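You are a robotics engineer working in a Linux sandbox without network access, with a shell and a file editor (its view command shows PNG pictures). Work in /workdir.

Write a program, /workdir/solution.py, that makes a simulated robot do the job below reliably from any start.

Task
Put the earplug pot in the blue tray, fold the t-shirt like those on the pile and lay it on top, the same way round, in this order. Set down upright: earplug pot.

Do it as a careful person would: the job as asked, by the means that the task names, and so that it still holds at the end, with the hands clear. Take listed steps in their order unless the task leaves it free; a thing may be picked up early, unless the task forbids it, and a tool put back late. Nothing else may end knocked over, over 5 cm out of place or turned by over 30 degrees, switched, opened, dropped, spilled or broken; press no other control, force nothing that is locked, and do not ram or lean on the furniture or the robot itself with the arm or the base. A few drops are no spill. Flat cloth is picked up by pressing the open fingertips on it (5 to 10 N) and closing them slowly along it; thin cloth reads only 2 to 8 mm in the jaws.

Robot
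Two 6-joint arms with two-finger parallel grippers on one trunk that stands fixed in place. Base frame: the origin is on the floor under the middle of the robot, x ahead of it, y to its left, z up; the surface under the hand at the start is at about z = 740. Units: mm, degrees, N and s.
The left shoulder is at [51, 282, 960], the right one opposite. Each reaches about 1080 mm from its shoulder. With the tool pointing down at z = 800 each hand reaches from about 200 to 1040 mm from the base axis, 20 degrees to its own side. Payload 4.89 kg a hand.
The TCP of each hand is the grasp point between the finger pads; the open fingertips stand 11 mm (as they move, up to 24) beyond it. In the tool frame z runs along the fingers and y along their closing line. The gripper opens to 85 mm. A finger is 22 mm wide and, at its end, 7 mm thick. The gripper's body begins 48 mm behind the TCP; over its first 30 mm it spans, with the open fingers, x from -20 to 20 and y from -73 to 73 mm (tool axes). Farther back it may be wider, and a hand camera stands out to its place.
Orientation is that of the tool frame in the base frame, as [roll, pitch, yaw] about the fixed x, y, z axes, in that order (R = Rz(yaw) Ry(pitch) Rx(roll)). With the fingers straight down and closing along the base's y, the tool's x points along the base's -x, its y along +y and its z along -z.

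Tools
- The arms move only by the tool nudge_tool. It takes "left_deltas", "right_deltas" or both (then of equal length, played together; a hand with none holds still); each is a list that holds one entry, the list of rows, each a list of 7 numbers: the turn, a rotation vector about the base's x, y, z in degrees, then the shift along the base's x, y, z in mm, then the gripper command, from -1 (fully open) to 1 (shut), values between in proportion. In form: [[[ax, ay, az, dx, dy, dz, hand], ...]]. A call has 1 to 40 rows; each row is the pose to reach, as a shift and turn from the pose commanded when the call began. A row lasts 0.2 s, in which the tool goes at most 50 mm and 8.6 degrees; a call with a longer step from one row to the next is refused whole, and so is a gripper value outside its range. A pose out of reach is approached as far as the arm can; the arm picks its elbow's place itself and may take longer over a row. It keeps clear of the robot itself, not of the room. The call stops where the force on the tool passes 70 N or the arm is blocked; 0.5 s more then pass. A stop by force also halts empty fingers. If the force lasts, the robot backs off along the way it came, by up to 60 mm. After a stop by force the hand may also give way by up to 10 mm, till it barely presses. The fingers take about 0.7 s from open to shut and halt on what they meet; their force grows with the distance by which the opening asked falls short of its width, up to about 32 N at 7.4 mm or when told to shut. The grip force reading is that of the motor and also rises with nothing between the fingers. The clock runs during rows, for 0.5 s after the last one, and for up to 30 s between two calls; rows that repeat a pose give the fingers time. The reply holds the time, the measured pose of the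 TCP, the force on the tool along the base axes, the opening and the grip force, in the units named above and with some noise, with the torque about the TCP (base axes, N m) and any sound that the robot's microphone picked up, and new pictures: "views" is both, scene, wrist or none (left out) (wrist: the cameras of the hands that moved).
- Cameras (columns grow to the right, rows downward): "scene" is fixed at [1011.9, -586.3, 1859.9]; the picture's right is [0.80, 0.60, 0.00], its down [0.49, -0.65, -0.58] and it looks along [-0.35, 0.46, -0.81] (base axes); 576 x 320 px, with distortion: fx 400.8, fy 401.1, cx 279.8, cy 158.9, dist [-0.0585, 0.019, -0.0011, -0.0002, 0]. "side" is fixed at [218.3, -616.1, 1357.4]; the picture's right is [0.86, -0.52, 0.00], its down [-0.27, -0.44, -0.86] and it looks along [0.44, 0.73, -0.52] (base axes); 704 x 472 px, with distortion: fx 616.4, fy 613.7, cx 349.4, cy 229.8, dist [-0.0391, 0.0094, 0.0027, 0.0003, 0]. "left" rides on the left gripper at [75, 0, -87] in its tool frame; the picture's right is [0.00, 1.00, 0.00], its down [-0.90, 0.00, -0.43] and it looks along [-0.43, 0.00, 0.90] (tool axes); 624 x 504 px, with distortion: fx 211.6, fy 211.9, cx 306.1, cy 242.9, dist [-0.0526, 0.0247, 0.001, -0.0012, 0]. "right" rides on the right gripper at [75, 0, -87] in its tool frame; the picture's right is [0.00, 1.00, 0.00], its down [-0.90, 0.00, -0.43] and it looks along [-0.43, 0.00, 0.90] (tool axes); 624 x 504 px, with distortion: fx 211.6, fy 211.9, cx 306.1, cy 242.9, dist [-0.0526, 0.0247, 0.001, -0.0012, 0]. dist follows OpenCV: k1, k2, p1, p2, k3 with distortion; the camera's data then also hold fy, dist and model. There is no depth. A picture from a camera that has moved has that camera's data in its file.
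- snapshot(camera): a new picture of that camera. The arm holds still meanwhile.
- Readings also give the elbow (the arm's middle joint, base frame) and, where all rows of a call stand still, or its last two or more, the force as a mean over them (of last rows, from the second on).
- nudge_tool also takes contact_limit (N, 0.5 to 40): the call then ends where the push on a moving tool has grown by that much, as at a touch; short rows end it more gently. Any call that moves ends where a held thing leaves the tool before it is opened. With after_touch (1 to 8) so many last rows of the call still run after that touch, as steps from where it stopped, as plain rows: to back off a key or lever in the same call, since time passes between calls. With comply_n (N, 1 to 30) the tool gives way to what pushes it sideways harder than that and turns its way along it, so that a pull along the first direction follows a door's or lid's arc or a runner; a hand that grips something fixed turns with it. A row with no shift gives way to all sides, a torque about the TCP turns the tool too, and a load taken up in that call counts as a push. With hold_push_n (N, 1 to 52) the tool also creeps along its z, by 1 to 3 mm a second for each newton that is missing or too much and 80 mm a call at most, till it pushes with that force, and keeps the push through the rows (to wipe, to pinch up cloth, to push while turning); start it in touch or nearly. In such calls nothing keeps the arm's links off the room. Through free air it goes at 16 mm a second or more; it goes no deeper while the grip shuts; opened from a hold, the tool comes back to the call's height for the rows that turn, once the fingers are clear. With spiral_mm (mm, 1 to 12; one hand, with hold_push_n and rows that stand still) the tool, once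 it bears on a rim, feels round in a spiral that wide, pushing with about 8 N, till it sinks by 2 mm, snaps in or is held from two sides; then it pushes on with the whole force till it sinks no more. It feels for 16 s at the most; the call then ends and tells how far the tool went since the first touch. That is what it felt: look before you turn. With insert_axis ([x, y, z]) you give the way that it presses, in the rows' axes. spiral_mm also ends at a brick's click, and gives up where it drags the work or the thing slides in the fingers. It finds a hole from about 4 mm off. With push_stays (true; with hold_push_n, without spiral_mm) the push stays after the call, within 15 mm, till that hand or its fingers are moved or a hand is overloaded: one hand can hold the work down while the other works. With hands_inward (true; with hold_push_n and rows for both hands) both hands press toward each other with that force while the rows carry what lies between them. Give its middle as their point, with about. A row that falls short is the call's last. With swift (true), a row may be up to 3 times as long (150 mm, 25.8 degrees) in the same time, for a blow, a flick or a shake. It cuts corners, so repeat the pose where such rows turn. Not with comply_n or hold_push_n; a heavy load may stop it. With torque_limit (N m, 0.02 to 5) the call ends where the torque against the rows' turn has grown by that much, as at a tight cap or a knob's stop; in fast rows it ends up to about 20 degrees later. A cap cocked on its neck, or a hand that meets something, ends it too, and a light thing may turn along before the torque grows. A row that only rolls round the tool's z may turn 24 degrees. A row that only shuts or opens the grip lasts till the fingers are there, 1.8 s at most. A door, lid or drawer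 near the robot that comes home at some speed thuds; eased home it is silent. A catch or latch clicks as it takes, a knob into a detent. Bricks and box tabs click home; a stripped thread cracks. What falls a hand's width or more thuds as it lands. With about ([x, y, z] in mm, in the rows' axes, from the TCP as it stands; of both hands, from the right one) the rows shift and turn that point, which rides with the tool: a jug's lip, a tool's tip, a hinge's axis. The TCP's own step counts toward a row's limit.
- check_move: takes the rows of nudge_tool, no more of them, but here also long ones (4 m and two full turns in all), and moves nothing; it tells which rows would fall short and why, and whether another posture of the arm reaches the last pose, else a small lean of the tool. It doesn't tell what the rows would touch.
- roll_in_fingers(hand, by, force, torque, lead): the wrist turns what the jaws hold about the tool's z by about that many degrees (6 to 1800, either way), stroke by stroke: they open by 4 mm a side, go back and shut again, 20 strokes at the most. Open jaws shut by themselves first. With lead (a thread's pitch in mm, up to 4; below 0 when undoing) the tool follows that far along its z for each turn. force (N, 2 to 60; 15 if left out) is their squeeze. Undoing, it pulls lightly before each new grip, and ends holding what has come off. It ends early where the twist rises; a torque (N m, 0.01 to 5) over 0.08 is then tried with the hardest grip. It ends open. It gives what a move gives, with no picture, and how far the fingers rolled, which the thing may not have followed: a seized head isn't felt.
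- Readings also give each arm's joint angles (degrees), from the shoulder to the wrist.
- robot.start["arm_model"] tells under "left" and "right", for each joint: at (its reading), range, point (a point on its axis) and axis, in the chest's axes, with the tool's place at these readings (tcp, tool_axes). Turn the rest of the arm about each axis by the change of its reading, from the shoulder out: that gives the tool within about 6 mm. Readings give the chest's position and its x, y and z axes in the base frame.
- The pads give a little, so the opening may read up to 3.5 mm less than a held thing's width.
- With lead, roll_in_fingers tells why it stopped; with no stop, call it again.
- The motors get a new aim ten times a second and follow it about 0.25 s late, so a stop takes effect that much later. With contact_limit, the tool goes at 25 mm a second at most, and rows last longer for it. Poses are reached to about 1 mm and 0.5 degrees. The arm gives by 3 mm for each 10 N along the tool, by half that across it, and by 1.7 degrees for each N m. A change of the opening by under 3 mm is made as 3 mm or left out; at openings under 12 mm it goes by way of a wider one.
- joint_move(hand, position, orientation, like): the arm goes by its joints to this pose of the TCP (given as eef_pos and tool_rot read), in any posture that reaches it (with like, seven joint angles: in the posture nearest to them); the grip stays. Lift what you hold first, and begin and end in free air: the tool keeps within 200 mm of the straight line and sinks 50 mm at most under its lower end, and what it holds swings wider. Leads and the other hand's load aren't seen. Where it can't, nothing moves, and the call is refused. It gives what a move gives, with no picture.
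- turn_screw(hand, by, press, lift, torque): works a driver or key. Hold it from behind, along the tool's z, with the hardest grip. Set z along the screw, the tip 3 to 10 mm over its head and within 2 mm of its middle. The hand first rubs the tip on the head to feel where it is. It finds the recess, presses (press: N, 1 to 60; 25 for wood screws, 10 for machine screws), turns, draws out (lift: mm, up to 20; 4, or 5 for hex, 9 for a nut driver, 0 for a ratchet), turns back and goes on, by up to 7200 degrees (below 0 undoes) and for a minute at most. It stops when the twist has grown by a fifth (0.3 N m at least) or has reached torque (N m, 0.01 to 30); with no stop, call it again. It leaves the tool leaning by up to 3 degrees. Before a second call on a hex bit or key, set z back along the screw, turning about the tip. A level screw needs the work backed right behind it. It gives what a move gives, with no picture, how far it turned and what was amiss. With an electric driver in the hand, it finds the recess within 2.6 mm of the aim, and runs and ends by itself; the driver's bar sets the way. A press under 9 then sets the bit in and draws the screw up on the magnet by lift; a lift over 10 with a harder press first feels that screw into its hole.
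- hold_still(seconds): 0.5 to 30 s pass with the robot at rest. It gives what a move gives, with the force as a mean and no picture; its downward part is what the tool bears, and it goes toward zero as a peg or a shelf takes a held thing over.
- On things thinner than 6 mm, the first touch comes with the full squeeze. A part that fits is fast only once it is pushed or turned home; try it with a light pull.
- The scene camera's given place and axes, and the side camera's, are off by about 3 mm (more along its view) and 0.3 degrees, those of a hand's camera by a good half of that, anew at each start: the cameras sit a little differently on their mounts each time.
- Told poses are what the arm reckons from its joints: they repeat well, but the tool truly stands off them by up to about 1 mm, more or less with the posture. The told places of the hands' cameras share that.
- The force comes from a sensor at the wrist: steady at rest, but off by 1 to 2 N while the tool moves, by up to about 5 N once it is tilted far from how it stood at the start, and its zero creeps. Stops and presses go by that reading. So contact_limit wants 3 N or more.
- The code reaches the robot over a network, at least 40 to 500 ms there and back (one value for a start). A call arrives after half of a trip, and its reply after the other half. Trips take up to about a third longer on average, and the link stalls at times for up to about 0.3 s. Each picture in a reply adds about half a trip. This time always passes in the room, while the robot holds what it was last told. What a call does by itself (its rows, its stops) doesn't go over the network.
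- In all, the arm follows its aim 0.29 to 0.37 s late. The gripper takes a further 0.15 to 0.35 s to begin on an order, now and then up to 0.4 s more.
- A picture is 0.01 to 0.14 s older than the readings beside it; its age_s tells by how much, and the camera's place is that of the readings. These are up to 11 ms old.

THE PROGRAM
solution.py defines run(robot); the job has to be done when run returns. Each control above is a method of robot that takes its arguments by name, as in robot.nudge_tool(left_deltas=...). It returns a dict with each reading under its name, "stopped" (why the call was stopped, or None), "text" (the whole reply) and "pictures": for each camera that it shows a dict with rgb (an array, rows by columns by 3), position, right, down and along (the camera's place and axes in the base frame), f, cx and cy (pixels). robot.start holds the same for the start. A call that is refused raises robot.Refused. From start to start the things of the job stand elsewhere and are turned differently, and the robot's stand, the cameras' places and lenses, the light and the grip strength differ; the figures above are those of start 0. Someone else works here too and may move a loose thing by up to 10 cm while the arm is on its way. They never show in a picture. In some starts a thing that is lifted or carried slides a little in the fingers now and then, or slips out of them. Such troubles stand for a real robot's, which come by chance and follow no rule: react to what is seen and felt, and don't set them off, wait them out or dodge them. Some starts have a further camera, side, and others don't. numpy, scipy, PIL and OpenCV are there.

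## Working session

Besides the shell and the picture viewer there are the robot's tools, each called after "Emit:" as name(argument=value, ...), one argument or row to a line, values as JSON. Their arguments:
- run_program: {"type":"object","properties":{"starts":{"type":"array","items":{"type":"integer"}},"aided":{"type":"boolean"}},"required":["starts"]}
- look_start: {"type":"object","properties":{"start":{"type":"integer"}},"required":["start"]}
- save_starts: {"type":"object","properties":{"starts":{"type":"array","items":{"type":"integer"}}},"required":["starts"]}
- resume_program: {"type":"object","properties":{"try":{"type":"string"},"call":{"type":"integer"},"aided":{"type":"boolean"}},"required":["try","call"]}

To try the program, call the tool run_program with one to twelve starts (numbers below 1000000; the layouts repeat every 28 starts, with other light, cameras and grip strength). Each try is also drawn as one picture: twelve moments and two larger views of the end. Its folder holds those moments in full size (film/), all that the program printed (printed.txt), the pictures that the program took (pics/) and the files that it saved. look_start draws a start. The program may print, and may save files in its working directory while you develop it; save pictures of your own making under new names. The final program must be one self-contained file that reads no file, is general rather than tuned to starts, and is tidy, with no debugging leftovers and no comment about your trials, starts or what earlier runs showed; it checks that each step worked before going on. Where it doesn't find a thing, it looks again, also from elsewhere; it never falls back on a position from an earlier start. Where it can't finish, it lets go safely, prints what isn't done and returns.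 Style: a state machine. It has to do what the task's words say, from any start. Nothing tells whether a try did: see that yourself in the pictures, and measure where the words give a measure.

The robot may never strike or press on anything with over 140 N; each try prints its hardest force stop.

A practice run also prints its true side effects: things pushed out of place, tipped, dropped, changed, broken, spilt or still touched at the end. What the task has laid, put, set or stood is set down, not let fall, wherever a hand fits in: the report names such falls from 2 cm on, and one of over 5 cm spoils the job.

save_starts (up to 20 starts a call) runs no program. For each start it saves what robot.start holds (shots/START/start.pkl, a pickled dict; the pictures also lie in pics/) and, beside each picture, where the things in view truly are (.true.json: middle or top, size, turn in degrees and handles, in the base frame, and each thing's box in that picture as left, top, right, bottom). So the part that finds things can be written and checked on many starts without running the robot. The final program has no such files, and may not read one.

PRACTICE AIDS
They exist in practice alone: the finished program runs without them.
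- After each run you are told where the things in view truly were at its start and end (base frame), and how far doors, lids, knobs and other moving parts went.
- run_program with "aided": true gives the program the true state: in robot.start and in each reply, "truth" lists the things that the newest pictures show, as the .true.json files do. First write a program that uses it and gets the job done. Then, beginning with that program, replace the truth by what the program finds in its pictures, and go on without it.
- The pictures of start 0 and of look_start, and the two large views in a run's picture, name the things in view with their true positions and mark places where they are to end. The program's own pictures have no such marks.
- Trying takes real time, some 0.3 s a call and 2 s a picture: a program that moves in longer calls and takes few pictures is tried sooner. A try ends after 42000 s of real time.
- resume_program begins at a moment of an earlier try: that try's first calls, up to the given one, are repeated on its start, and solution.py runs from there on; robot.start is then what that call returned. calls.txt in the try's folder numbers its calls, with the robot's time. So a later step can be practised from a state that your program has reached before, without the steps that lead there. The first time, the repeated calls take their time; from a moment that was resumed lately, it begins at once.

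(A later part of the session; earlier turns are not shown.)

Emit:
run_program(
  starts=[1,23,0,21,9,16,26,6],
  aided=true,
)

```text
start 1: the program ran to its end; ended at 114 s after 40 calls; force stops 0; side effects: none; picture: runs/040_start1/film.png
truly, at the start (base frame, mm): earplug pot middle [820.0, -6.0, 766.0], turned -150.0 degrees; tray top [698.0, -205.0, 744.0], turned -90.0 degrees; small t-shirt middle [680.0, 362.0, 742.0], its own corners (two of the hem, then the upper outer ends) [[417.0, 185.0, 742.0], [424.0, 549.0, 742.0], [813.0, 633.0, 743.0], [801.0, 85.0, 742.0]], the middle of its top edge [904.0, 357.0, 742.0], 100% lying open; blue tray middle [698.0, -205.0, 757.0], turned -90.0 degrees; folded t-shirt middle [482.0, -114.0, 792.0], turned -91.0 degrees; folded t-shirt middle [487.0, -108.0, 771.0], turned -90.0 degrees; folded t-shirt middle [480.0, -117.0, 750.0], turned -92.0 degrees; carton middle [1000.0, -250.0, 810.0], turned -94.0 degrees
truly, at the end (base frame, mm): earplug pot middle [694.0, -203.0, 770.0], turned 147.0 degrees; tray top [698.0, -205.0, 744.0], turned -90.0 degrees; small t-shirt middle [683.0, 361.0, 743.0], its own corners (two of the hem, then the upper outer ends) [[457.0, 177.0, 742.0], [424.0, 540.0, 742.0], [813.0, 633.0, 742.0], [801.0, 85.0, 742.0]], the middle of its top edge [904.0, 357.0, 742.0], 100% lying open; blue tray middle [698.0, -205.0, 757.0], turned -90.0 degrees; folded t-shirt middle [482.0, -114.0, 792.0], turned -91.0 degrees; folded t-shirt middle [487.0, -108.0, 771.0], turned -90.0 degrees; folded t-shirt middle [480.0, -117.0, 750.0], turned -92.0 degrees; carton middle [1000.0, -250.0, 810.0], turned -94.0 degrees; pen pot middle [1050.0, 0.0, 789.0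], turned -90.0 degrees
Not done: folding the t-shirt; laying the t-shirt neatly on the pile.

start 23: the program ran to its end; ended at 163 s after 64 calls; force stops 0; side effects: none; picture: runs/040_start23/film.png
truly, at the start (base frame, mm): earplug pot middle [717.0, -14.0, 766.0], turned -116.0 degrees; tray top [716.0, -133.0, 744.0], turned -80.0 degrees; small t-shirt middle [641.0, 387.0, 742.0], its own corners (two of the hem, then the upper outer ends) [[375.0, 213.0, 742.0], [388.0, 578.0, 742.0], [777.0, 656.0, 743.0], [758.0, 108.0, 743.0]], the middle of its top edge [865.0, 379.0, 742.0], 100% lying open; folded t-shirt middle [470.0, -53.0, 792.0], turned -88.0 degrees; blue tray middle [716.0, -133.0, 757.0], turned -80.0 degrees; folded t-shirt middle [478.0, -46.0, 771.0], turned -87.0 degrees; folded t-shirt middle [470.0, -54.0, 750.0], turned -90.0 degrees; carton middle [1000.0, -250.0, 810.0], turned -94.0 degrees
truly, at the end (base frame, mm): earplug pot middle [714.0, -132.0, 770.0], turned 7.0 degrees; tray top [716.0, -133.0, 744.0], turned -80.0 degrees; small t-shirt middle [642.0, 386.0, 742.0], its own corners (two of the hem, then the upper outer ends) [[383.0, 210.0, 742.0], [387.0, 575.0, 742.0], [778.0, 656.0, 742.0], [758.0, 108.0, 742.0]], the middle of its top edge [865.0, 379.0, 742.0], 100% lying open; blue tray middle [716.0, -133.0, 757.0], turned -80.0 degrees; folded t-shirt middle [470.0, -53.0, 792.0], turned -88.0 degrees; folded t-shirt middle [478.0, -46.0, 771.0], turned -87.0 degrees; folded t-shirt middle [470.0, -54.0, 750.0], turned -90.0 degrees; carton middle [1000.0, -250.0, 810.0], turned -94.0 degrees; pen pot middle [1050.0, 0.0, 789.0], turned -90.0 degrees
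Not done: folding the t-shirt; laying the t-shirt neatly on the pile.

start 0: the program ran to its end; ended at 114 s after 41 calls; force stops 0; side effects: none; picture: runs/040_start0/film.png
truly, at the start (base frame, mm): earplug pot middle [800.0, -77.0, 766.0], turned -107.0 degrees; tray top [749.0, -209.0, 744.0], turned -67.0 degrees; small t-shirt middle [587.0, 254.0, 742.0], its own corners (two of the hem, then the upper outer ends) [[340.0, 55.0, 742.0], [316.0, 419.0, 742.0], [695.0, 537.0, 743.0], [732.0, -11.0, 743.0]], the middle of its top edge [810.0, 270.0, 742.0], 100% lying open; folded t-shirt middle [497.0, -256.0, 792.0], turned -84.0 degrees; folded t-shirt middle [504.0, -244.0, 771.0], turned -83.0 degrees; folded t-shirt middle [499.0, -253.0, 750.0], turned -85.0 degrees; blue tray middle [749.0, -209.0, 757.0], turned -67.0 degrees
truly, at the end (base frame, mm): earplug pot middle [744.0, -208.0, 770.0], turned -14.0 degrees; tray top [747.0, -209.0, 744.0], turned -66.0 degrees; small t-shirt middle [588.0, 254.0, 742.0], its own corners (two of the hem, then the upper outer ends) [[346.0, 53.0, 742.0], [316.0, 417.0, 742.0], [695.0, 537.0, 742.0], [732.0, -11.0, 742.0]], the middle of its top edge [810.0, 270.0, 742.0], 100% lying open; blue tray middle [747.0, -209.0, 757.0], turned -66.0 degrees; folded t-shirt middle [497.0, -256.0, 792.0], turned -84.0 degrees; folded t-shirt middle [504.0, -244.0, 771.0], turned -83.0 degrees; folded t-shirt middle [499.0, -253.0, 750.0], turned -85.0 degrees; carton middle [1000.0, -350.0, 810.0], turned -94.0 degrees; pen pot middle [1050.0, -100.0, 789.0], turned -90.0 degrees
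Not done: folding the t-shirt; laying the t-shirt neatly on the pile.

start 21: the program ran to its end; ended at 24 s after 9 calls; force stops 0; side effects: none; picture: runs/040_start21/film.png
truly, at the start (base frame, mm): earplug pot middle [746.0, -154.0, 766.0], turned -100.0 degrees; tray top [751.0, -331.0, 744.0], turned -73.0 degrees; small t-shirt middle [582.0, 213.0, 742.0], its own corners (two of the hem, then the upper outer ends) [[321.0, 32.0, 742.0], [324.0, 397.0, 742.0], [711.0, 486.0, 743.0], [707.0, -63.0, 742.0]], the middle of its top edge [806.0, 211.0, 742.0], 100% lying open; blue tray middle [751.0, -331.0, 757.0], turned -73.0 degrees; carton middle [1000.0, -400.0, 810.0], turned -94.0 degrees; folded t-shirt middle [481.0, -140.0, 792.0], turned -86.0 degrees; folded t-shirt middle [489.0, -131.0, 771.0], turned -85.0 degrees; folded t-shirt middle [484.0, -139.0, 750.0], turned -88.0 degrees; pen pot middle [1050.0, -150.0, 789.0], turned -90.0 degrees
truly, at the end (base frame, mm): earplug pot middle [744.0, -350.0, 770.0], turned -176.0 degrees; tray top [751.0, -331.0, 744.0], turned -73.0 degrees; small t-shirt middle [582.0, 213.0, 742.0], its own corners (two of the hem, then the upper outer ends) [[321.0, 32.0, 742.0], [324.0, 397.0, 742.0], [711.0, 486.0, 743.0], [707.0, -63.0, 742.0]], the middle of its top edge [806.0, 211.0, 742.0], 100% lying open; blue tray middle [751.0, -331.0, 757.0], turned -73.0 degrees; carton middle [1000.0, -400.0, 810.0], turned -94.0 degrees; folded t-shirt middle [481.0, -140.0, 792.0], turned -86.0 degrees; folded t-shirt middle [489.0, -131.0, 771.0], turned -85.0 degrees; folded t-shirt middle [484.0, -139.0, 750.0], turned -88.0 degrees; pen pot middle [1050.0, -150.0,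 789.0], turned -90.0 degrees
Not done: folding the t-shirt; laying the t-shirt neatly on the pile.

start 9: the program ran to its end; ended at 88 s after 31 calls; force stops 0; side effects: none; picture: runs/040_start9/film.png
truly, at the start (base frame, mm): earplug pot middle [789.0, -69.0, 766.0], turned 152.0 degrees; tray top [771.0, -194.0, 744.0], turned -96.0 degrees; small t-shirt middle [595.0, 275.0, 742.0], its own corners (two of the hem, then the upper outer ends) [[325.0, 109.0, 742.0], [347.0, 473.0, 742.0], [738.0, 542.0, 743.0], [705.0, -6.0, 743.0]], the middle of its top edge [819.0, 262.0, 742.0], 100% lying open; folded t-shirt middle [501.0, -198.0, 792.0], turned -97.0 degrees; folded t-shirt middle [505.0, -198.0, 771.0], turned -96.0 degrees; folded t-shirt middle [499.0, -205.0, 750.0], turned -98.0 degrees; blue tray middle [771.0, -194.0, 757.0], turned -96.0 degrees
truly, at the end (base frame, mm): earplug pot middle [792.0, -195.0, 770.0], turned -58.0 degrees; tray top [790.0, -195.0, 744.0], turned -89.0 degrees; small t-shirt middle [595.0, 275.0, 742.0], its own corners (two of the hem, then the upper outer ends) [[326.0, 108.0, 742.0], [347.0, 473.0, 742.0], [738.0, 542.0, 742.0], [705.0, -6.0, 742.0]], the middle of its top edge [819.0, 262.0, 742.0], 100% lying open; blue tray middle [790.0, -195.0, 757.0], turned -89.0 degrees; carton middle [1000.0, -350.0, 810.0], turned -94.0 degrees; pen pot middle [1050.0, -100.0, 789.0], turned -90.0 degrees; folded t-shirt middle [501.0, -198.0, 792.0], turned -97.0 degrees; folded t-shirt middle [505.0, -198.0, 771.0], turned -96.0 degrees; folded t-shirt middle [499.0, -205.0, 750.0], turned -98.0 degrees
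Not done: folding the t-shirt; laying the t-shirt neatly on the pile.

start 16: the program ran to its end; ended at 108 s after 41 calls; force stops 0; side effects: none; picture: runs/040_start16/film.png
truly, at the start (base frame, mm): earplug pot middle [861.0, -18.0, 766.0], turned 122.0 degrees; tray top [900.0, -129.0, 744.0], turned -69.0 degrees; small t-shirt middle [787.0, 339.0, 742.0], its own corners (two of the hem, then the upper outer ends) [[520.0, 168.0, 742.0], [535.0, 533.0, 742.0], [925.0, 608.0, 742.0], [902.0, 60.0, 742.0]], the middle of its top edge [1011.0, 330.0, 742.0], 100% lying open; folded t-shirt middle [632.0, -161.0, 792.0], turned -84.0 degrees; folded t-shirt middle [639.0, -150.0, 771.0], turned -82.0 degrees; folded t-shirt middle [635.0, -159.0, 750.0], turned -85.0 degrees; blue tray middle [900.0, -129.0, 757.0], turned -69.0 degrees
truly, at the end (base frame, mm): earplug pot middle [900.0, -127.0, 770.0], turned -96.0 degrees; tray top [900.0, -129.0, 744.0], turned -69.0 degrees; small t-shirt middle [787.0, 339.0, 742.0], its own corners (two of the hem, then the upper outer ends) [[522.0, 167.0, 742.0], [535.0, 532.0, 742.0], [925.0, 608.0, 742.0], [902.0, 60.0, 742.0]], the middle of its top edge [1011.0, 330.0, 742.0], 100% lying open; blue tray middle [900.0, -129.0, 757.0], turned -69.0 degrees; folded t-shirt middle [632.0, -161.0, 792.0], turned -84.0 degrees; folded t-shirt middle [639.0, -150.0, 771.0], turned -82.0 degrees; carton middle [1150.0, -250.0, 810.0], turned -94.0 degrees; folded t-shirt middle [635.0, -159.0, 750.0], turned -85.0 degrees; pen pot middle [1200.0, 0.0, 789.0], turned -90.0 degrees
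Not done: folding the t-shirt; laying the t-shirt neatly on the pile.

start 26: the program ran to its end; ended at 26 s after 10 calls; force stops 0; side effects: none; picture: runs/040_start26/film.png
truly, at the start (base frame, mm): earplug pot middle [795.0, -191.0, 766.0], turned 176.0 degrees; tray top [864.0, -351.0, 744.0], turned -66.0 degrees; small t-shirt middle [736.0, 193.0, 742.0], its own corners (two of the hem, then the upper outer ends) [[478.0, 8.0, 742.0], [475.0, 373.0, 742.0], [860.0, 469.0, 743.0], [866.0, -80.0, 743.0]], the middle of its top edge [960.0, 195.0, 742.0], 100% lying open; folded t-shirt middle [568.0, -248.0, 792.0], turned -87.0 degrees; folded t-shirt middle [576.0, -239.0, 771.0], turned -86.0 degrees; folded t-shirt middle [570.0, -248.0, 750.0], turned -88.0 degrees; blue tray middle [864.0, -351.0, 757.0], turned -66.0 degrees
truly, at the end (base frame, mm): earplug pot middle [860.0, -346.0, 770.0], turned 116.0 degrees; tray top [864.0, -351.0, 744.0], turned -66.0 degrees; small t-shirt middle [736.0, 193.0, 742.0], its own corners (two of the hem, then the upper outer ends) [[478.0, 8.0, 742.0], [475.0, 373.0, 742.0], [860.0, 469.0, 743.0], [866.0, -80.0, 743.0]], the middle of its top edge [960.0, 195.0, 742.0], 100% lying open; folded t-shirt middle [568.0, -248.0, 792.0], turned -87.0 degrees; folded t-shirt middle [576.0, -239.0, 771.0], turned -86.0 degrees; blue tray middle [864.0, -351.0, 757.0], turned -66.0 degrees; folded t-shirt middle [570.0, -248.0, 750.0], turned -88.0 degrees
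Not done: folding the t-shirt; laying the t-shirt neatly on the pile.

start 6: the program ran to its end; ended at 25 s after 9 calls; force stops 0; side effects: none; picture: runs/040_start6/film.png
truly, at the start (base frame, mm): earplug pot middle [853.0, -108.0, 766.0], turned -40.0 degrees; tray top [770.0, -310.0, 744.0], turned -114.0 degrees; small t-shirt middle [709.0, 213.0, 742.0], its own corners (two of the hem, then the upper outer ends) [[448.0, 32.0, 742.0], [451.0, 397.0, 742.0], [838.0, 486.0, 743.0], [834.0, -62.0, 743.0]], the middle of its top edge [933.0, 211.0, 742.0], 100% lying open; folded t-shirt middle [528.0, -282.0, 792.0], turned -85.0 degrees; folded t-shirt middle [535.0, -271.0, 771.0], turned -83.0 degrees; folded t-shirt middle [530.0, -280.0, 750.0], turned -86.0 degrees; blue tray middle [770.0, -310.0, 757.0], turned -114.0 degrees
truly, at the end (base frame, mm): earplug pot middle [760.0, -327.0, 770.0], turned 27.0 degrees; tray top [770.0, -310.0, 744.0], turned -114.0 degrees; small t-shirt middle [709.0, 213.0, 742.0], its own corners (two of the hem, then the upper outer ends) [[448.0, 32.0, 742.0], [451.0, 397.0, 742.0], [838.0, 486.0, 743.0], [834.0, -62.0, 743.0]], the middle of its top edge [933.0, 211.0, 742.0], 100% lying open; blue tray middle [770.0, -310.0, 757.0], turned -114.0 degrees; folded t-shirt middle [528.0, -282.0, 792.0], turned -85.0 degrees; folded t-shirt middle [535.0, -271.0, 771.0], turned -83.0 degrees; folded t-shirt middle [530.0, -280.0, 750.0], turned -86.0 degrees; carton middle [1050.0, -400.0, 810.0], turned -94.0 degrees; pen pot middle [1100.0, -150.0, 789.0], turned -90.0 degrees
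Not done: folding the t-shirt; laying the t-shirt neatly on the pile.
```

```bash
cd /workdir/dev; cp solution_039.py ../solution.py; for k in 1 23; do echo "===== $k"; sed -n '/#### tipped/,$p' ../runs/040_start$k/log.txt | grep -v '^==' | sed -E 's/l \[[^|]*\| //; s/\([0-9]+\) //; s/ F\[[^]]*\]//; s/stopped in row.*/STOP/; s/true earplug pot/T/' | cut -c1-110; done
```

```text
===== 1
#### tipped
found [722.7, -204.6] 40.0 0 [695.9, -203.4] 0.00
  t=27.4 aim_at_pot: r [724,-205,823] d[1,0,1] s598 w52.1 g0.1  
  t=29.4 aim_at_pot: r [723,-204,801] d[0,0,-1] s594 w52.1 g0.2  
pot ([722.7, -204.1], 40.0, 0) lean 0
  t=32.6 grip_pot: r [722,-205,752] d[0,0,0] s587 w52.1 g0.0  
  t=35.3 grip_pot: r [723,-204,752] d[1,0,0] s587 w32.7 g16.0  
      T (726, -204, 774, 39)
  t=39.9 right_pot: r [535,205,822] d[0,1,-1] s686 w32.7 g16.4  
      T (537, 203, 845, 40)
  t=41.3 set_pot: r [536,204,788] d[0,-1,0] s680 w32.7 g16.6  
      T (537, 202, 810, 40)
  t=44.4 set_pot: r [536,205,748] d[0,0,11] s675 w32.7 g15.7 FAIL STOP
      T (537, 202, 771, 40)
  t=48.2 leave_pot: r [536,205,823] d[0,0,0] s685 w45.6 g0.0  
      T (550, 181, 758, 92)
found [547.8, 183.7] 90.0 306 [696.7, -200.5] 0.00
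  t=51.9 aim_at_pot: r [541,195,840] d[-6,11,22] s676 w48.9 g0.0 FAIL  right hand out of reach, approached as 
  t=53.7 aim_at_pot: r [541,195,910] d[0,0,0] s704 w51.6 g0.0  
joints
  t=61.8 aim_at_pot: r [547,184,818] d[0,0,0] s676 w51.6 g0.1  
  t=63.6 aim_at_pot: r [547,182,799] d[1,0,1] s670 w51.6 g0.1  
pot ([546.4, 181.7], 90.0, 308) lean 0
  t=66.1 grip_pot: r [559,165,795] d[0,0,0] s647 w55.6 g0.0  
  t=69.3 grip_pot: r [543,185,751] d[0,0,0] s644 w55.6 g0.0  
  t=71.3 grip_pot: r [543,185,751] d[0,0,0] s644 w31.3 g18.6  
      T (548, 179, 757, 92)
  t=75.1 right_pot: r [540,198,812] d[0,0,0] s817 w31.3 g18.8  
      T (538, 203, 819, 2)
  t=76.3 set_pot: r [539,197,803] d[0,0,-1] s817 w31.3 g18.6  
      T (537, 203, 810, 2)
  t=79.5 set_pot: r [539,198,760] d[-1,0,7] s816 w31.3 g18.3 FAIL STOP
      T (537, 203, 767, 2)
  t=83.6 leave_pot: r [539,197,835] d[0,0,0] s820 w46.4 g0.1  
      T (535, 200, 768, 8)
found [533.8, 197.2] 0.00 0.00 [699.2, -207.5] 0.00
  t=85.5 aim_at_pot: r [539,196,840] d[5,-1,13] s680 w46.4 g0.1 FAIL  right hand out of reach, approached as f
  t=88.0 aim_at_pot: r [538,195,875] d[-1,-1,-35] s827 w66.4 g0.1 FAIL  right hand out of reach, approached as
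joints
  t=92.7 aim_at_pot: r [534,197,826] d[1,0,-1] s680 w66.4 g0.0  
  t=94.5 aim_at_pot: r [532,200,808] d[0,0,1] s677 w66.4 g0.1  
pot ([531.6, 199.8], 0.00, 0.00) lean 0
  t=97.9 grip_pot: r [531,200,757] d[0,0,0] s670 w66.4 g0.0  
  t=100.8 grip_pot: r [532,200,757] d[0,0,0] s670 w33.5 g16.9  
      T (535, 200, 768, 1)
  t=105.4 carry_pot: r [699,-208,831] d[0,0,0] s577 w33.2 g15.7  
      T (703, -208, 842, 1)
  t=107.2 set_pot: r [692,-203,800] d[0,0,0] s564 w33.2 g16.1  
      T (695, -203, 810, 1)
  t=110.3 set_pot: r [691,-202,759] d[0,1,10] s557 w33.2 g15.6 FAIL STOP
      T (695, -202, 770, 0)
  t=113.9 leave_pot: r [691,-202,834] d[0,-1,0] s572 w45.9 g0.1  
found [692.8, -200.1] 0.00 0.00 [695.1, -205.6] -5.0
===== 23
#### tipped
found [724.9, -163.2] 40.0 274 [715.4, -132.1] 10.0
  t=27.1 aim_at_pot: r [724,-160,822] d[0,1,0] s614 w50.8 g0.0  
  t=28.6 aim_at_pot: r [721,-161,802] d[0,0,0] s607 w50.8 g0.2  
pot None lean 0
  t=32.7 seek_pot/search: r [775,-200,1079] d[0,0,0] s743 w85.2 g0.0  
found [722.6, -161.5] 40.0 276 [719.5, -128.1] 10.0
  t=36.6 aim_at_pot: r [723,-159,822] d[1,0,0] s613 w52.4 g0.0  
pot ([722.9, -161.8], 40.0, 276) lean 0
  t=40.7 grip_pot: r [722,-159,752] d[0,0,0] s602 w52.4 g0.0  
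  t=42.4 grip_pot: r [722,-159,752] d[0,0,0] s602 w32.8 g17.5  
      T (723, -163, 775, 35)
  t=47.0 right_pot: r [494,258,823] d[0,0,0] s706 w32.4 g17.7  
      T (496, 255, 846, 35)
  t=48.1 set_pot: r [495,258,788] d[0,0,0] s700 w32.4 g17.0  
      T (497, 254, 810, 35)
  t=51.0 set_pot: r [495,258,748] d[1,0,11] s695 w32.4 g17.7 FAIL STOP
      T (497, 255, 771, 35)
  t=54.1 leave_pot: r [494,258,823] d[0,0,0] s708 w46.8 g0.2  
      T (510, 235, 759, 90)
found [512.1, 236.9] 90.0 304 [714.0, -134.0] 10.0
  t=56.4 aim_at_pot: r [512,237,818] d[0,0,0] s697 w52.8 g0.0  
pot ([511.5, 236.0], 90.0, 304) lean 0
  t=58.7 grip_pot: r [523,218,795] d[0,-1,0] s645 w55.6 g0.1  
  t=61.7 grip_pot: r [509,240,752] d[0,0,0] s647 w55.6 g0.0  
  t=63.4 grip_pot: r [510,240,752] d[1,0,0] s647 w31.6 g17.9  
      T (513, 235, 759, 90)
  t=67.0 right_pot: r [499,249,810] d[0,-2,-1] s837 w31.6 g17.7   right hand out of reach, approached as far a
      T (495, 255, 817, 7)
  t=68.0 set_pot: r [498,249,809] d[0,-3,6] s836 w31.6 g17.6   right hand out of reach, approached as far as t
  t=69.5 set_pot: r [498,248,795] d[-1,-4,42] s835 w31.6 g17.6 FAIL  right hand out of reach, approached as fa
      T (494, 253, 801, 5)
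  t=72.8 leave_pot: r [497,245,850] d[-1,-2,-20] s824 w45.6 g0.1 FAIL  right hand out of reach, approached as 
      T (469, 296, 759, 89)
found [463.4, 291.0] 0.00 0.00 [728.4, -136.8] 10.0
  t=74.3 aim_at_pot: r [497,244,850] d[33,-47,23] s719 w45.6 g0.1 FAIL  right hand out of reach, approached as
  t=75.7 aim_at_pot: r [496,243,880] d[0,-2,-30] s826 w65.6 g0.1 FAIL  right hand out of reach, approached as 
joints
  t=80.1 aim_at_pot: r [463,291,826] d[0,0,-1] s719 w65.6 g0.1  
pot ([468.7, 293.3], 90.0, 128) lean 0
  t=83.0 aim_at_pot: r [469,293,819] d[0,0,1] s722 w51.6 g0.0  
pot ([467.4, 294.8], 90.0, 128) lean 0
  t=87.1 grip_pot: r [467,294,747] d[0,-1,-1] s714 w51.6 g0.1  
  t=88.9 grip_pot: r [467,295,748] d[0,1,0] s714 w31.2 g18.4  
      T (467, 296, 759, 89)
  t=93.0 right_pot: r [494,258,797] d[0,0,1] s701 w31.2 g17.7  
      T (494, 259, 808, 89)
  t=94.0 set_pot: r [495,258,788] d[0,0,0] s700 w31.2 g18.2  
      T (494, 259, 799, 89)
  t=96.8 set_pot: r [494,258,747] d[0,0,10] s695 w31.2 g17.7 FAIL STOP
      T (494, 259, 758, 89)
  t=100.2 leave_pot: r [494,257,821] d[0,-1,-1] s705 w46.4 g0.1  
found [495.6, 258.4] 90.0 248 [714.0, -134.0] 10.0
  t=102.4 aim_at_pot: r [496,258,819] d[0,0,1] s706 w52.4 g0.0  
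pot ([495.2, 259.3], 90.0, 248) lean 0
  t=106.5 grip_pot: r [495,260,748] d[0,1,0] s698 w52.4 g0.1  
  t=108.3 grip_pot: r [496,259,748] d[0,0,0] s698 w31.2 g17.5  
  t=110.9 right_pot: r [495,258,796] d[0,0,0] s701 w31.2 g18.2  
      T (496, 257, 807, 89)
  t=111.8 set_pot: r [495,258,788] d[0,0,0] s700 w31.2 g18.2  
      T (495, 257, 799, 89)
  t=114.7 set_pot: r [494,257,747] d[0,0,10] s695 w31.2 g17.7 FAIL STOP
      T (495, 256, 758, 89)
  t=117.6 leave_pot: r [493,257,821] d[0,0,-1] s705 w46.0 g0.1  
      T (495, 256, 759, 87)
found [496.6, 257.8] 90.0 302 [714.0, -134.2] 10.0
  t=119.9 aim_at_pot: r [497,258,818] d[0,1,0] s706 w52.0 g0.1  
pot ([497.7, 257.9], 90.0, 304) lean 0
  t=122.2 grip_pot: r [509,241,795] d[0,0,0] s651 w56.0 g0.0  
  t=125.2 grip_pot: r [495,261,752] d[0,-1,0] s654 w56.0 g0.1  
  t=127.0 grip_pot: r [495,262,752] d[-1,0,0] s654 w32.0 g17.9  
      T (497, 258, 759, 87)
  t=130.5 right_pot: r [498,251,811] d[0,0,-1] s837 w32.0 g18.1   right hand out of reach, approached as far a
      T (495, 257, 817, 4)
  t=131.5 set_pot: r [498,250,809] d[-1,-1,6] s836 w32.0 g17.8   right hand out of reach, approached as far as
      T (494, 256, 815, 3)
  t=133.0 set_pot: r [498,248,795] d[-1,-3,42] s835 w32.0 g18.5 FAIL  right hand out of reach, approached as f
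      T (494, 254, 800, 2)
  t=136.2 leave_pot: r [497,247,841] d[-1,-1,-28] s824 w46.4 g0.1 FAIL  right hand out of reach, approached as
      T (488, 259, 770, 2)
found [481.9, 260.2] 0.00 0.00 [728.9, -137.2] 10.0
  t=137.6 aim_at_pot: r [497,245,841] d[15,-15,14] s702 w46.4 g0.1 FAIL  right hand out of reach, approached a
  t=138.9 aim_at_pot: r [496,244,876] d[-1,-1,-34] s827 w66.4 g0.0 FAIL  right hand out of reach, approached a
joints
  t=143.3 aim_at_pot: r [482,261,827] d[0,0,0] s702 w66.4 g0.0  
pot ([488.4, 256.5], 0.00, 0.00) lean 0
  t=147.3 grip_pot: r [488,256,757] d[0,0,0] s692 w66.4 g0.0  
  t=149.3 grip_pot: r [489,256,757] d[0,0,0] s692 w33.6 g17.9  
      T (487, 257, 770, 2)
  t=153.8 carry_pot: r [729,-137,831] d[0,0,0] s629 w33.2 g17.2  
      T (728, -137, 845, 1)
  t=155.2 carry_pot: r [713,-133,831] d[0,1,0] s616 w33.2 g16.8  
      T (712, -132, 844, 2)
  t=156.5 set_pot: r [715,-133,801] d[0,0,1] s612 w33.2 g17.3  
      T (714, -133, 814, 1)
  t=159.4 set_pot: r [715,-133,757] d[0,0,8] s605 w33.2 g17.1 FAIL STOP
      T (715, -133, 770, 2)
  t=162.8 leave_pot: r [715,-133,832] d[0,0,0] s618 w46.0 g0.1  
      T (714, -132, 770, 0)
found [714.6, -134.0] 0.00 0.00 [714.4, -131.8] 10.0
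```

```bash
cd /workdir/dev; ls; ls f; wc -l f/*.py; grep -n "def free_place" -A70 f/c_job.py
```

```text
all.py
build.sh
c95.py
cmp.pkl
cmp.py
cmp3.pkl
co.py
crop.py
d30.py
dbg.py
e1.py
e2.py
e3.py
ed.py
ev.py
ex.npy
ex.py
ex2.npy
ex2.py
ex3.py
f
f_018
f_024
f_029
f_030
f_035
f_039
fake.py
fin.py
geo.py
hf.py
hg.py
hm.py
hs.py
job.py
job_0.py
job_a.py
job_a_v1.py
job_b.py
job_b_v1.py
job_old.py
job_p.py
job_r.py
job_r1.py
lib0.py
log.txt
m1.png
m2.png
mkr.sh
mkvar.py
mont.py
mot.py
nk.py
nk2.py
nk3.py
nk4.py
nk5.py
nl.py
o.png
o2.png
obl.py
oc.py
old_sol.py
op.py
pat.py
pc.py
pc2.py
pk.py
pk2.py
pk3.py
pv.py
r1.txt
r2.txt
reach.py
rel.py
sf.py
sim.py
sim2.py
sk.py
solution_016.py
solution_024.py
solution_030.py
solution_035.py
solution_039.py
st.py
sv.py
t212.py
t217.py
t_all.py
t_cmp.py
t_cmp2.py
t_cmp3.py
t_cmp4.py
t_cmp5.py
t_col.py
t_pall.py
t_pd.py
t_pf.py
t_pile.py
t_pot.py
t_pv.py
t_px.py
t_tall.py
t_tr.py
top.py
var.py
vis.py
vis2.py
vis2_old.py
vis3.py
wd.py
wp.py
a_see.py
b_move.py
c_job.py
extra_lay.py
extra_lean.py
extra_tip.py
extra_tipfull.py
inst.py
mk.py
  503 f/a_see.py
  180 f/b_move.py
  584 f/c_job.py
   26 f/extra_lay.py
   26 f/extra_lean.py
   25 f/extra_tip.py
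   23 f/extra_tipfull.py
   78 f/inst.py
   14 f/mk.py
 1459 total
99:    def free_place(self):
100-        """Where and how the pot has to lie for the hand to have the reach and the room to stand it up."""
101-        def cost(pot):
102-            hand = Frame(pot.xy, pot.yaw).world([(u, 0) for u in (-220, -110, 0, 120)])
103-            far = max(stretch("right", aslant(pot, lean)) for lean in (30, -60))
104-            off_cloth = max(gap(xy, self.spread) for xy in hand[:3])
105-            return max(0, far - 770) + max(0, 90 - self.room(hand)) + 0.3 * off_cloth
106-
107-        spots = level_grid(Frame(centroid(self.spread) - [60, 160], 0), 80, 120, 40)[0]
108-        return min((Pot(xy, LYING, bearing(SHOULDER_AXIS["right"] - xy) + aside)
109-                    for xy in spots for aside in (0, 25, 50, 65)), key=cost)
110-
111-    def pot_ways(self):
112-        """Where the right hand grips the pot from above; for a lying one also where it lays it at the free place."""
113-        pot = self.pot
114-        if pot.stands:
115-            for self.pot_lean in (0, 15, 25, 35):
116-                ways = (self.standing_grip(xy, TABLE_Z, 0) for xy in (pot.xy, self.tray.origin))
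117-                if all(stretch("right", way) < FARTHEST - 5 for way in ways):
118-                    break
119-            return self.standing_grip(pot.xy, TABLE_Z, 66), None
120-        place = self.free_place()
121-        turn = np.clip(wrap(place.yaw - pot.yaw), -120, 120)
122-        xy, yaw, floor = pot.xy, closing_yaw(pot.yaw + 90, 40 - turn / 2), TABLE_Z
123-        if self.in_tray(xy):
124-            fingers = self.tray.local(square(Frame(xy, yaw), 22, 66))
125-            beyond = fingers - np.clip(fingers, 10 - TRAY_WIDTH / 2, TRAY_WIDTH / 2 - 10)
126-            xy, floor = xy - (beyond.max(0) + beyond.min(0)) @ self.tray.axes, floor + TRAY_FLOOR
127-        grip = reaching("right", xy, floor + 8, yaw, width=52)
128-        return grip, grip.but(xy=place.xy, z=TABLE_Z + 9, turn=Rotation.from_euler("z", turn, degrees=True) * grip.turn)
129-
130-    def seek_pot(self):
131-        """Finds pot and tray; that step is done once the pot stands in the tray."""
132-        self.pot = self.tray = None
133-        for pics in self.search():
134-            self.pot, self.tray = self.pot or find_pot(pics), self.tray or find_tray(pics)
135-            if self.pot and self.tray:
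136-                self.done[POT] = self.pot_is_placed()
137-                if not self.done[POT]:
138-                    return self.aim_at_pot
139-                return self.view_shirt if self.shirt is None else None
140-        raise Unfinished("the earplug pot or the blue tray can't be found")
141-
142-    def aim_at_pot(self):
143-        """Comes down to the pot in two steps, looking after each whether it is still there.
144-
145-        Once it was lost from sight at the second step, it is found anew and gripped by the look from the first.
146-        """
147-        arms = self.arms
148-        for near in (False,) if self.lost_near else (False, True):
149-            way = self.pot_ways()[0]
150-            if near:
151-                arms.move({"right": [way.along(-50)]}, speed=100, views="wrist")
152-            else:
153-                arms.travel({"left": eye_over("left", LOOKOUTS[0][0], 450), "right": way.along(-70)}, views="both")
154-            expected, self.pot = self.pot, find_pot(arms.pictures())
155-            if self.pot is None or self.pot_is_placed():
156-                self.lost_near = near
157-                return self.seek_pot
158-            if distance(self.pot.xy, expected.xy) > (5 if near else 15) or self.pot.stands != expected.stands:
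159-                return self.aim_at_pot
160-        return self.grip_pot
161-
162-    def grip_pot(self):
163-        """Grips the pot; one that lies at the free place is gripped aslant, to be stood up."""
164-        way, self.pot_goal = self.pot_ways()
165-        if not self.pot.stands:
166-            place = self.free_place()
167-            if distance(self.pot.xy, place.xy) < 50 and abs(wrap(place.yaw - self.pot.yaw)) < 25:
168-                way, self.pot_goal = aslant(self.pot, 30), aslant(place, -60)
169-                self.arms.travel({"right": way.along(-50)})
```

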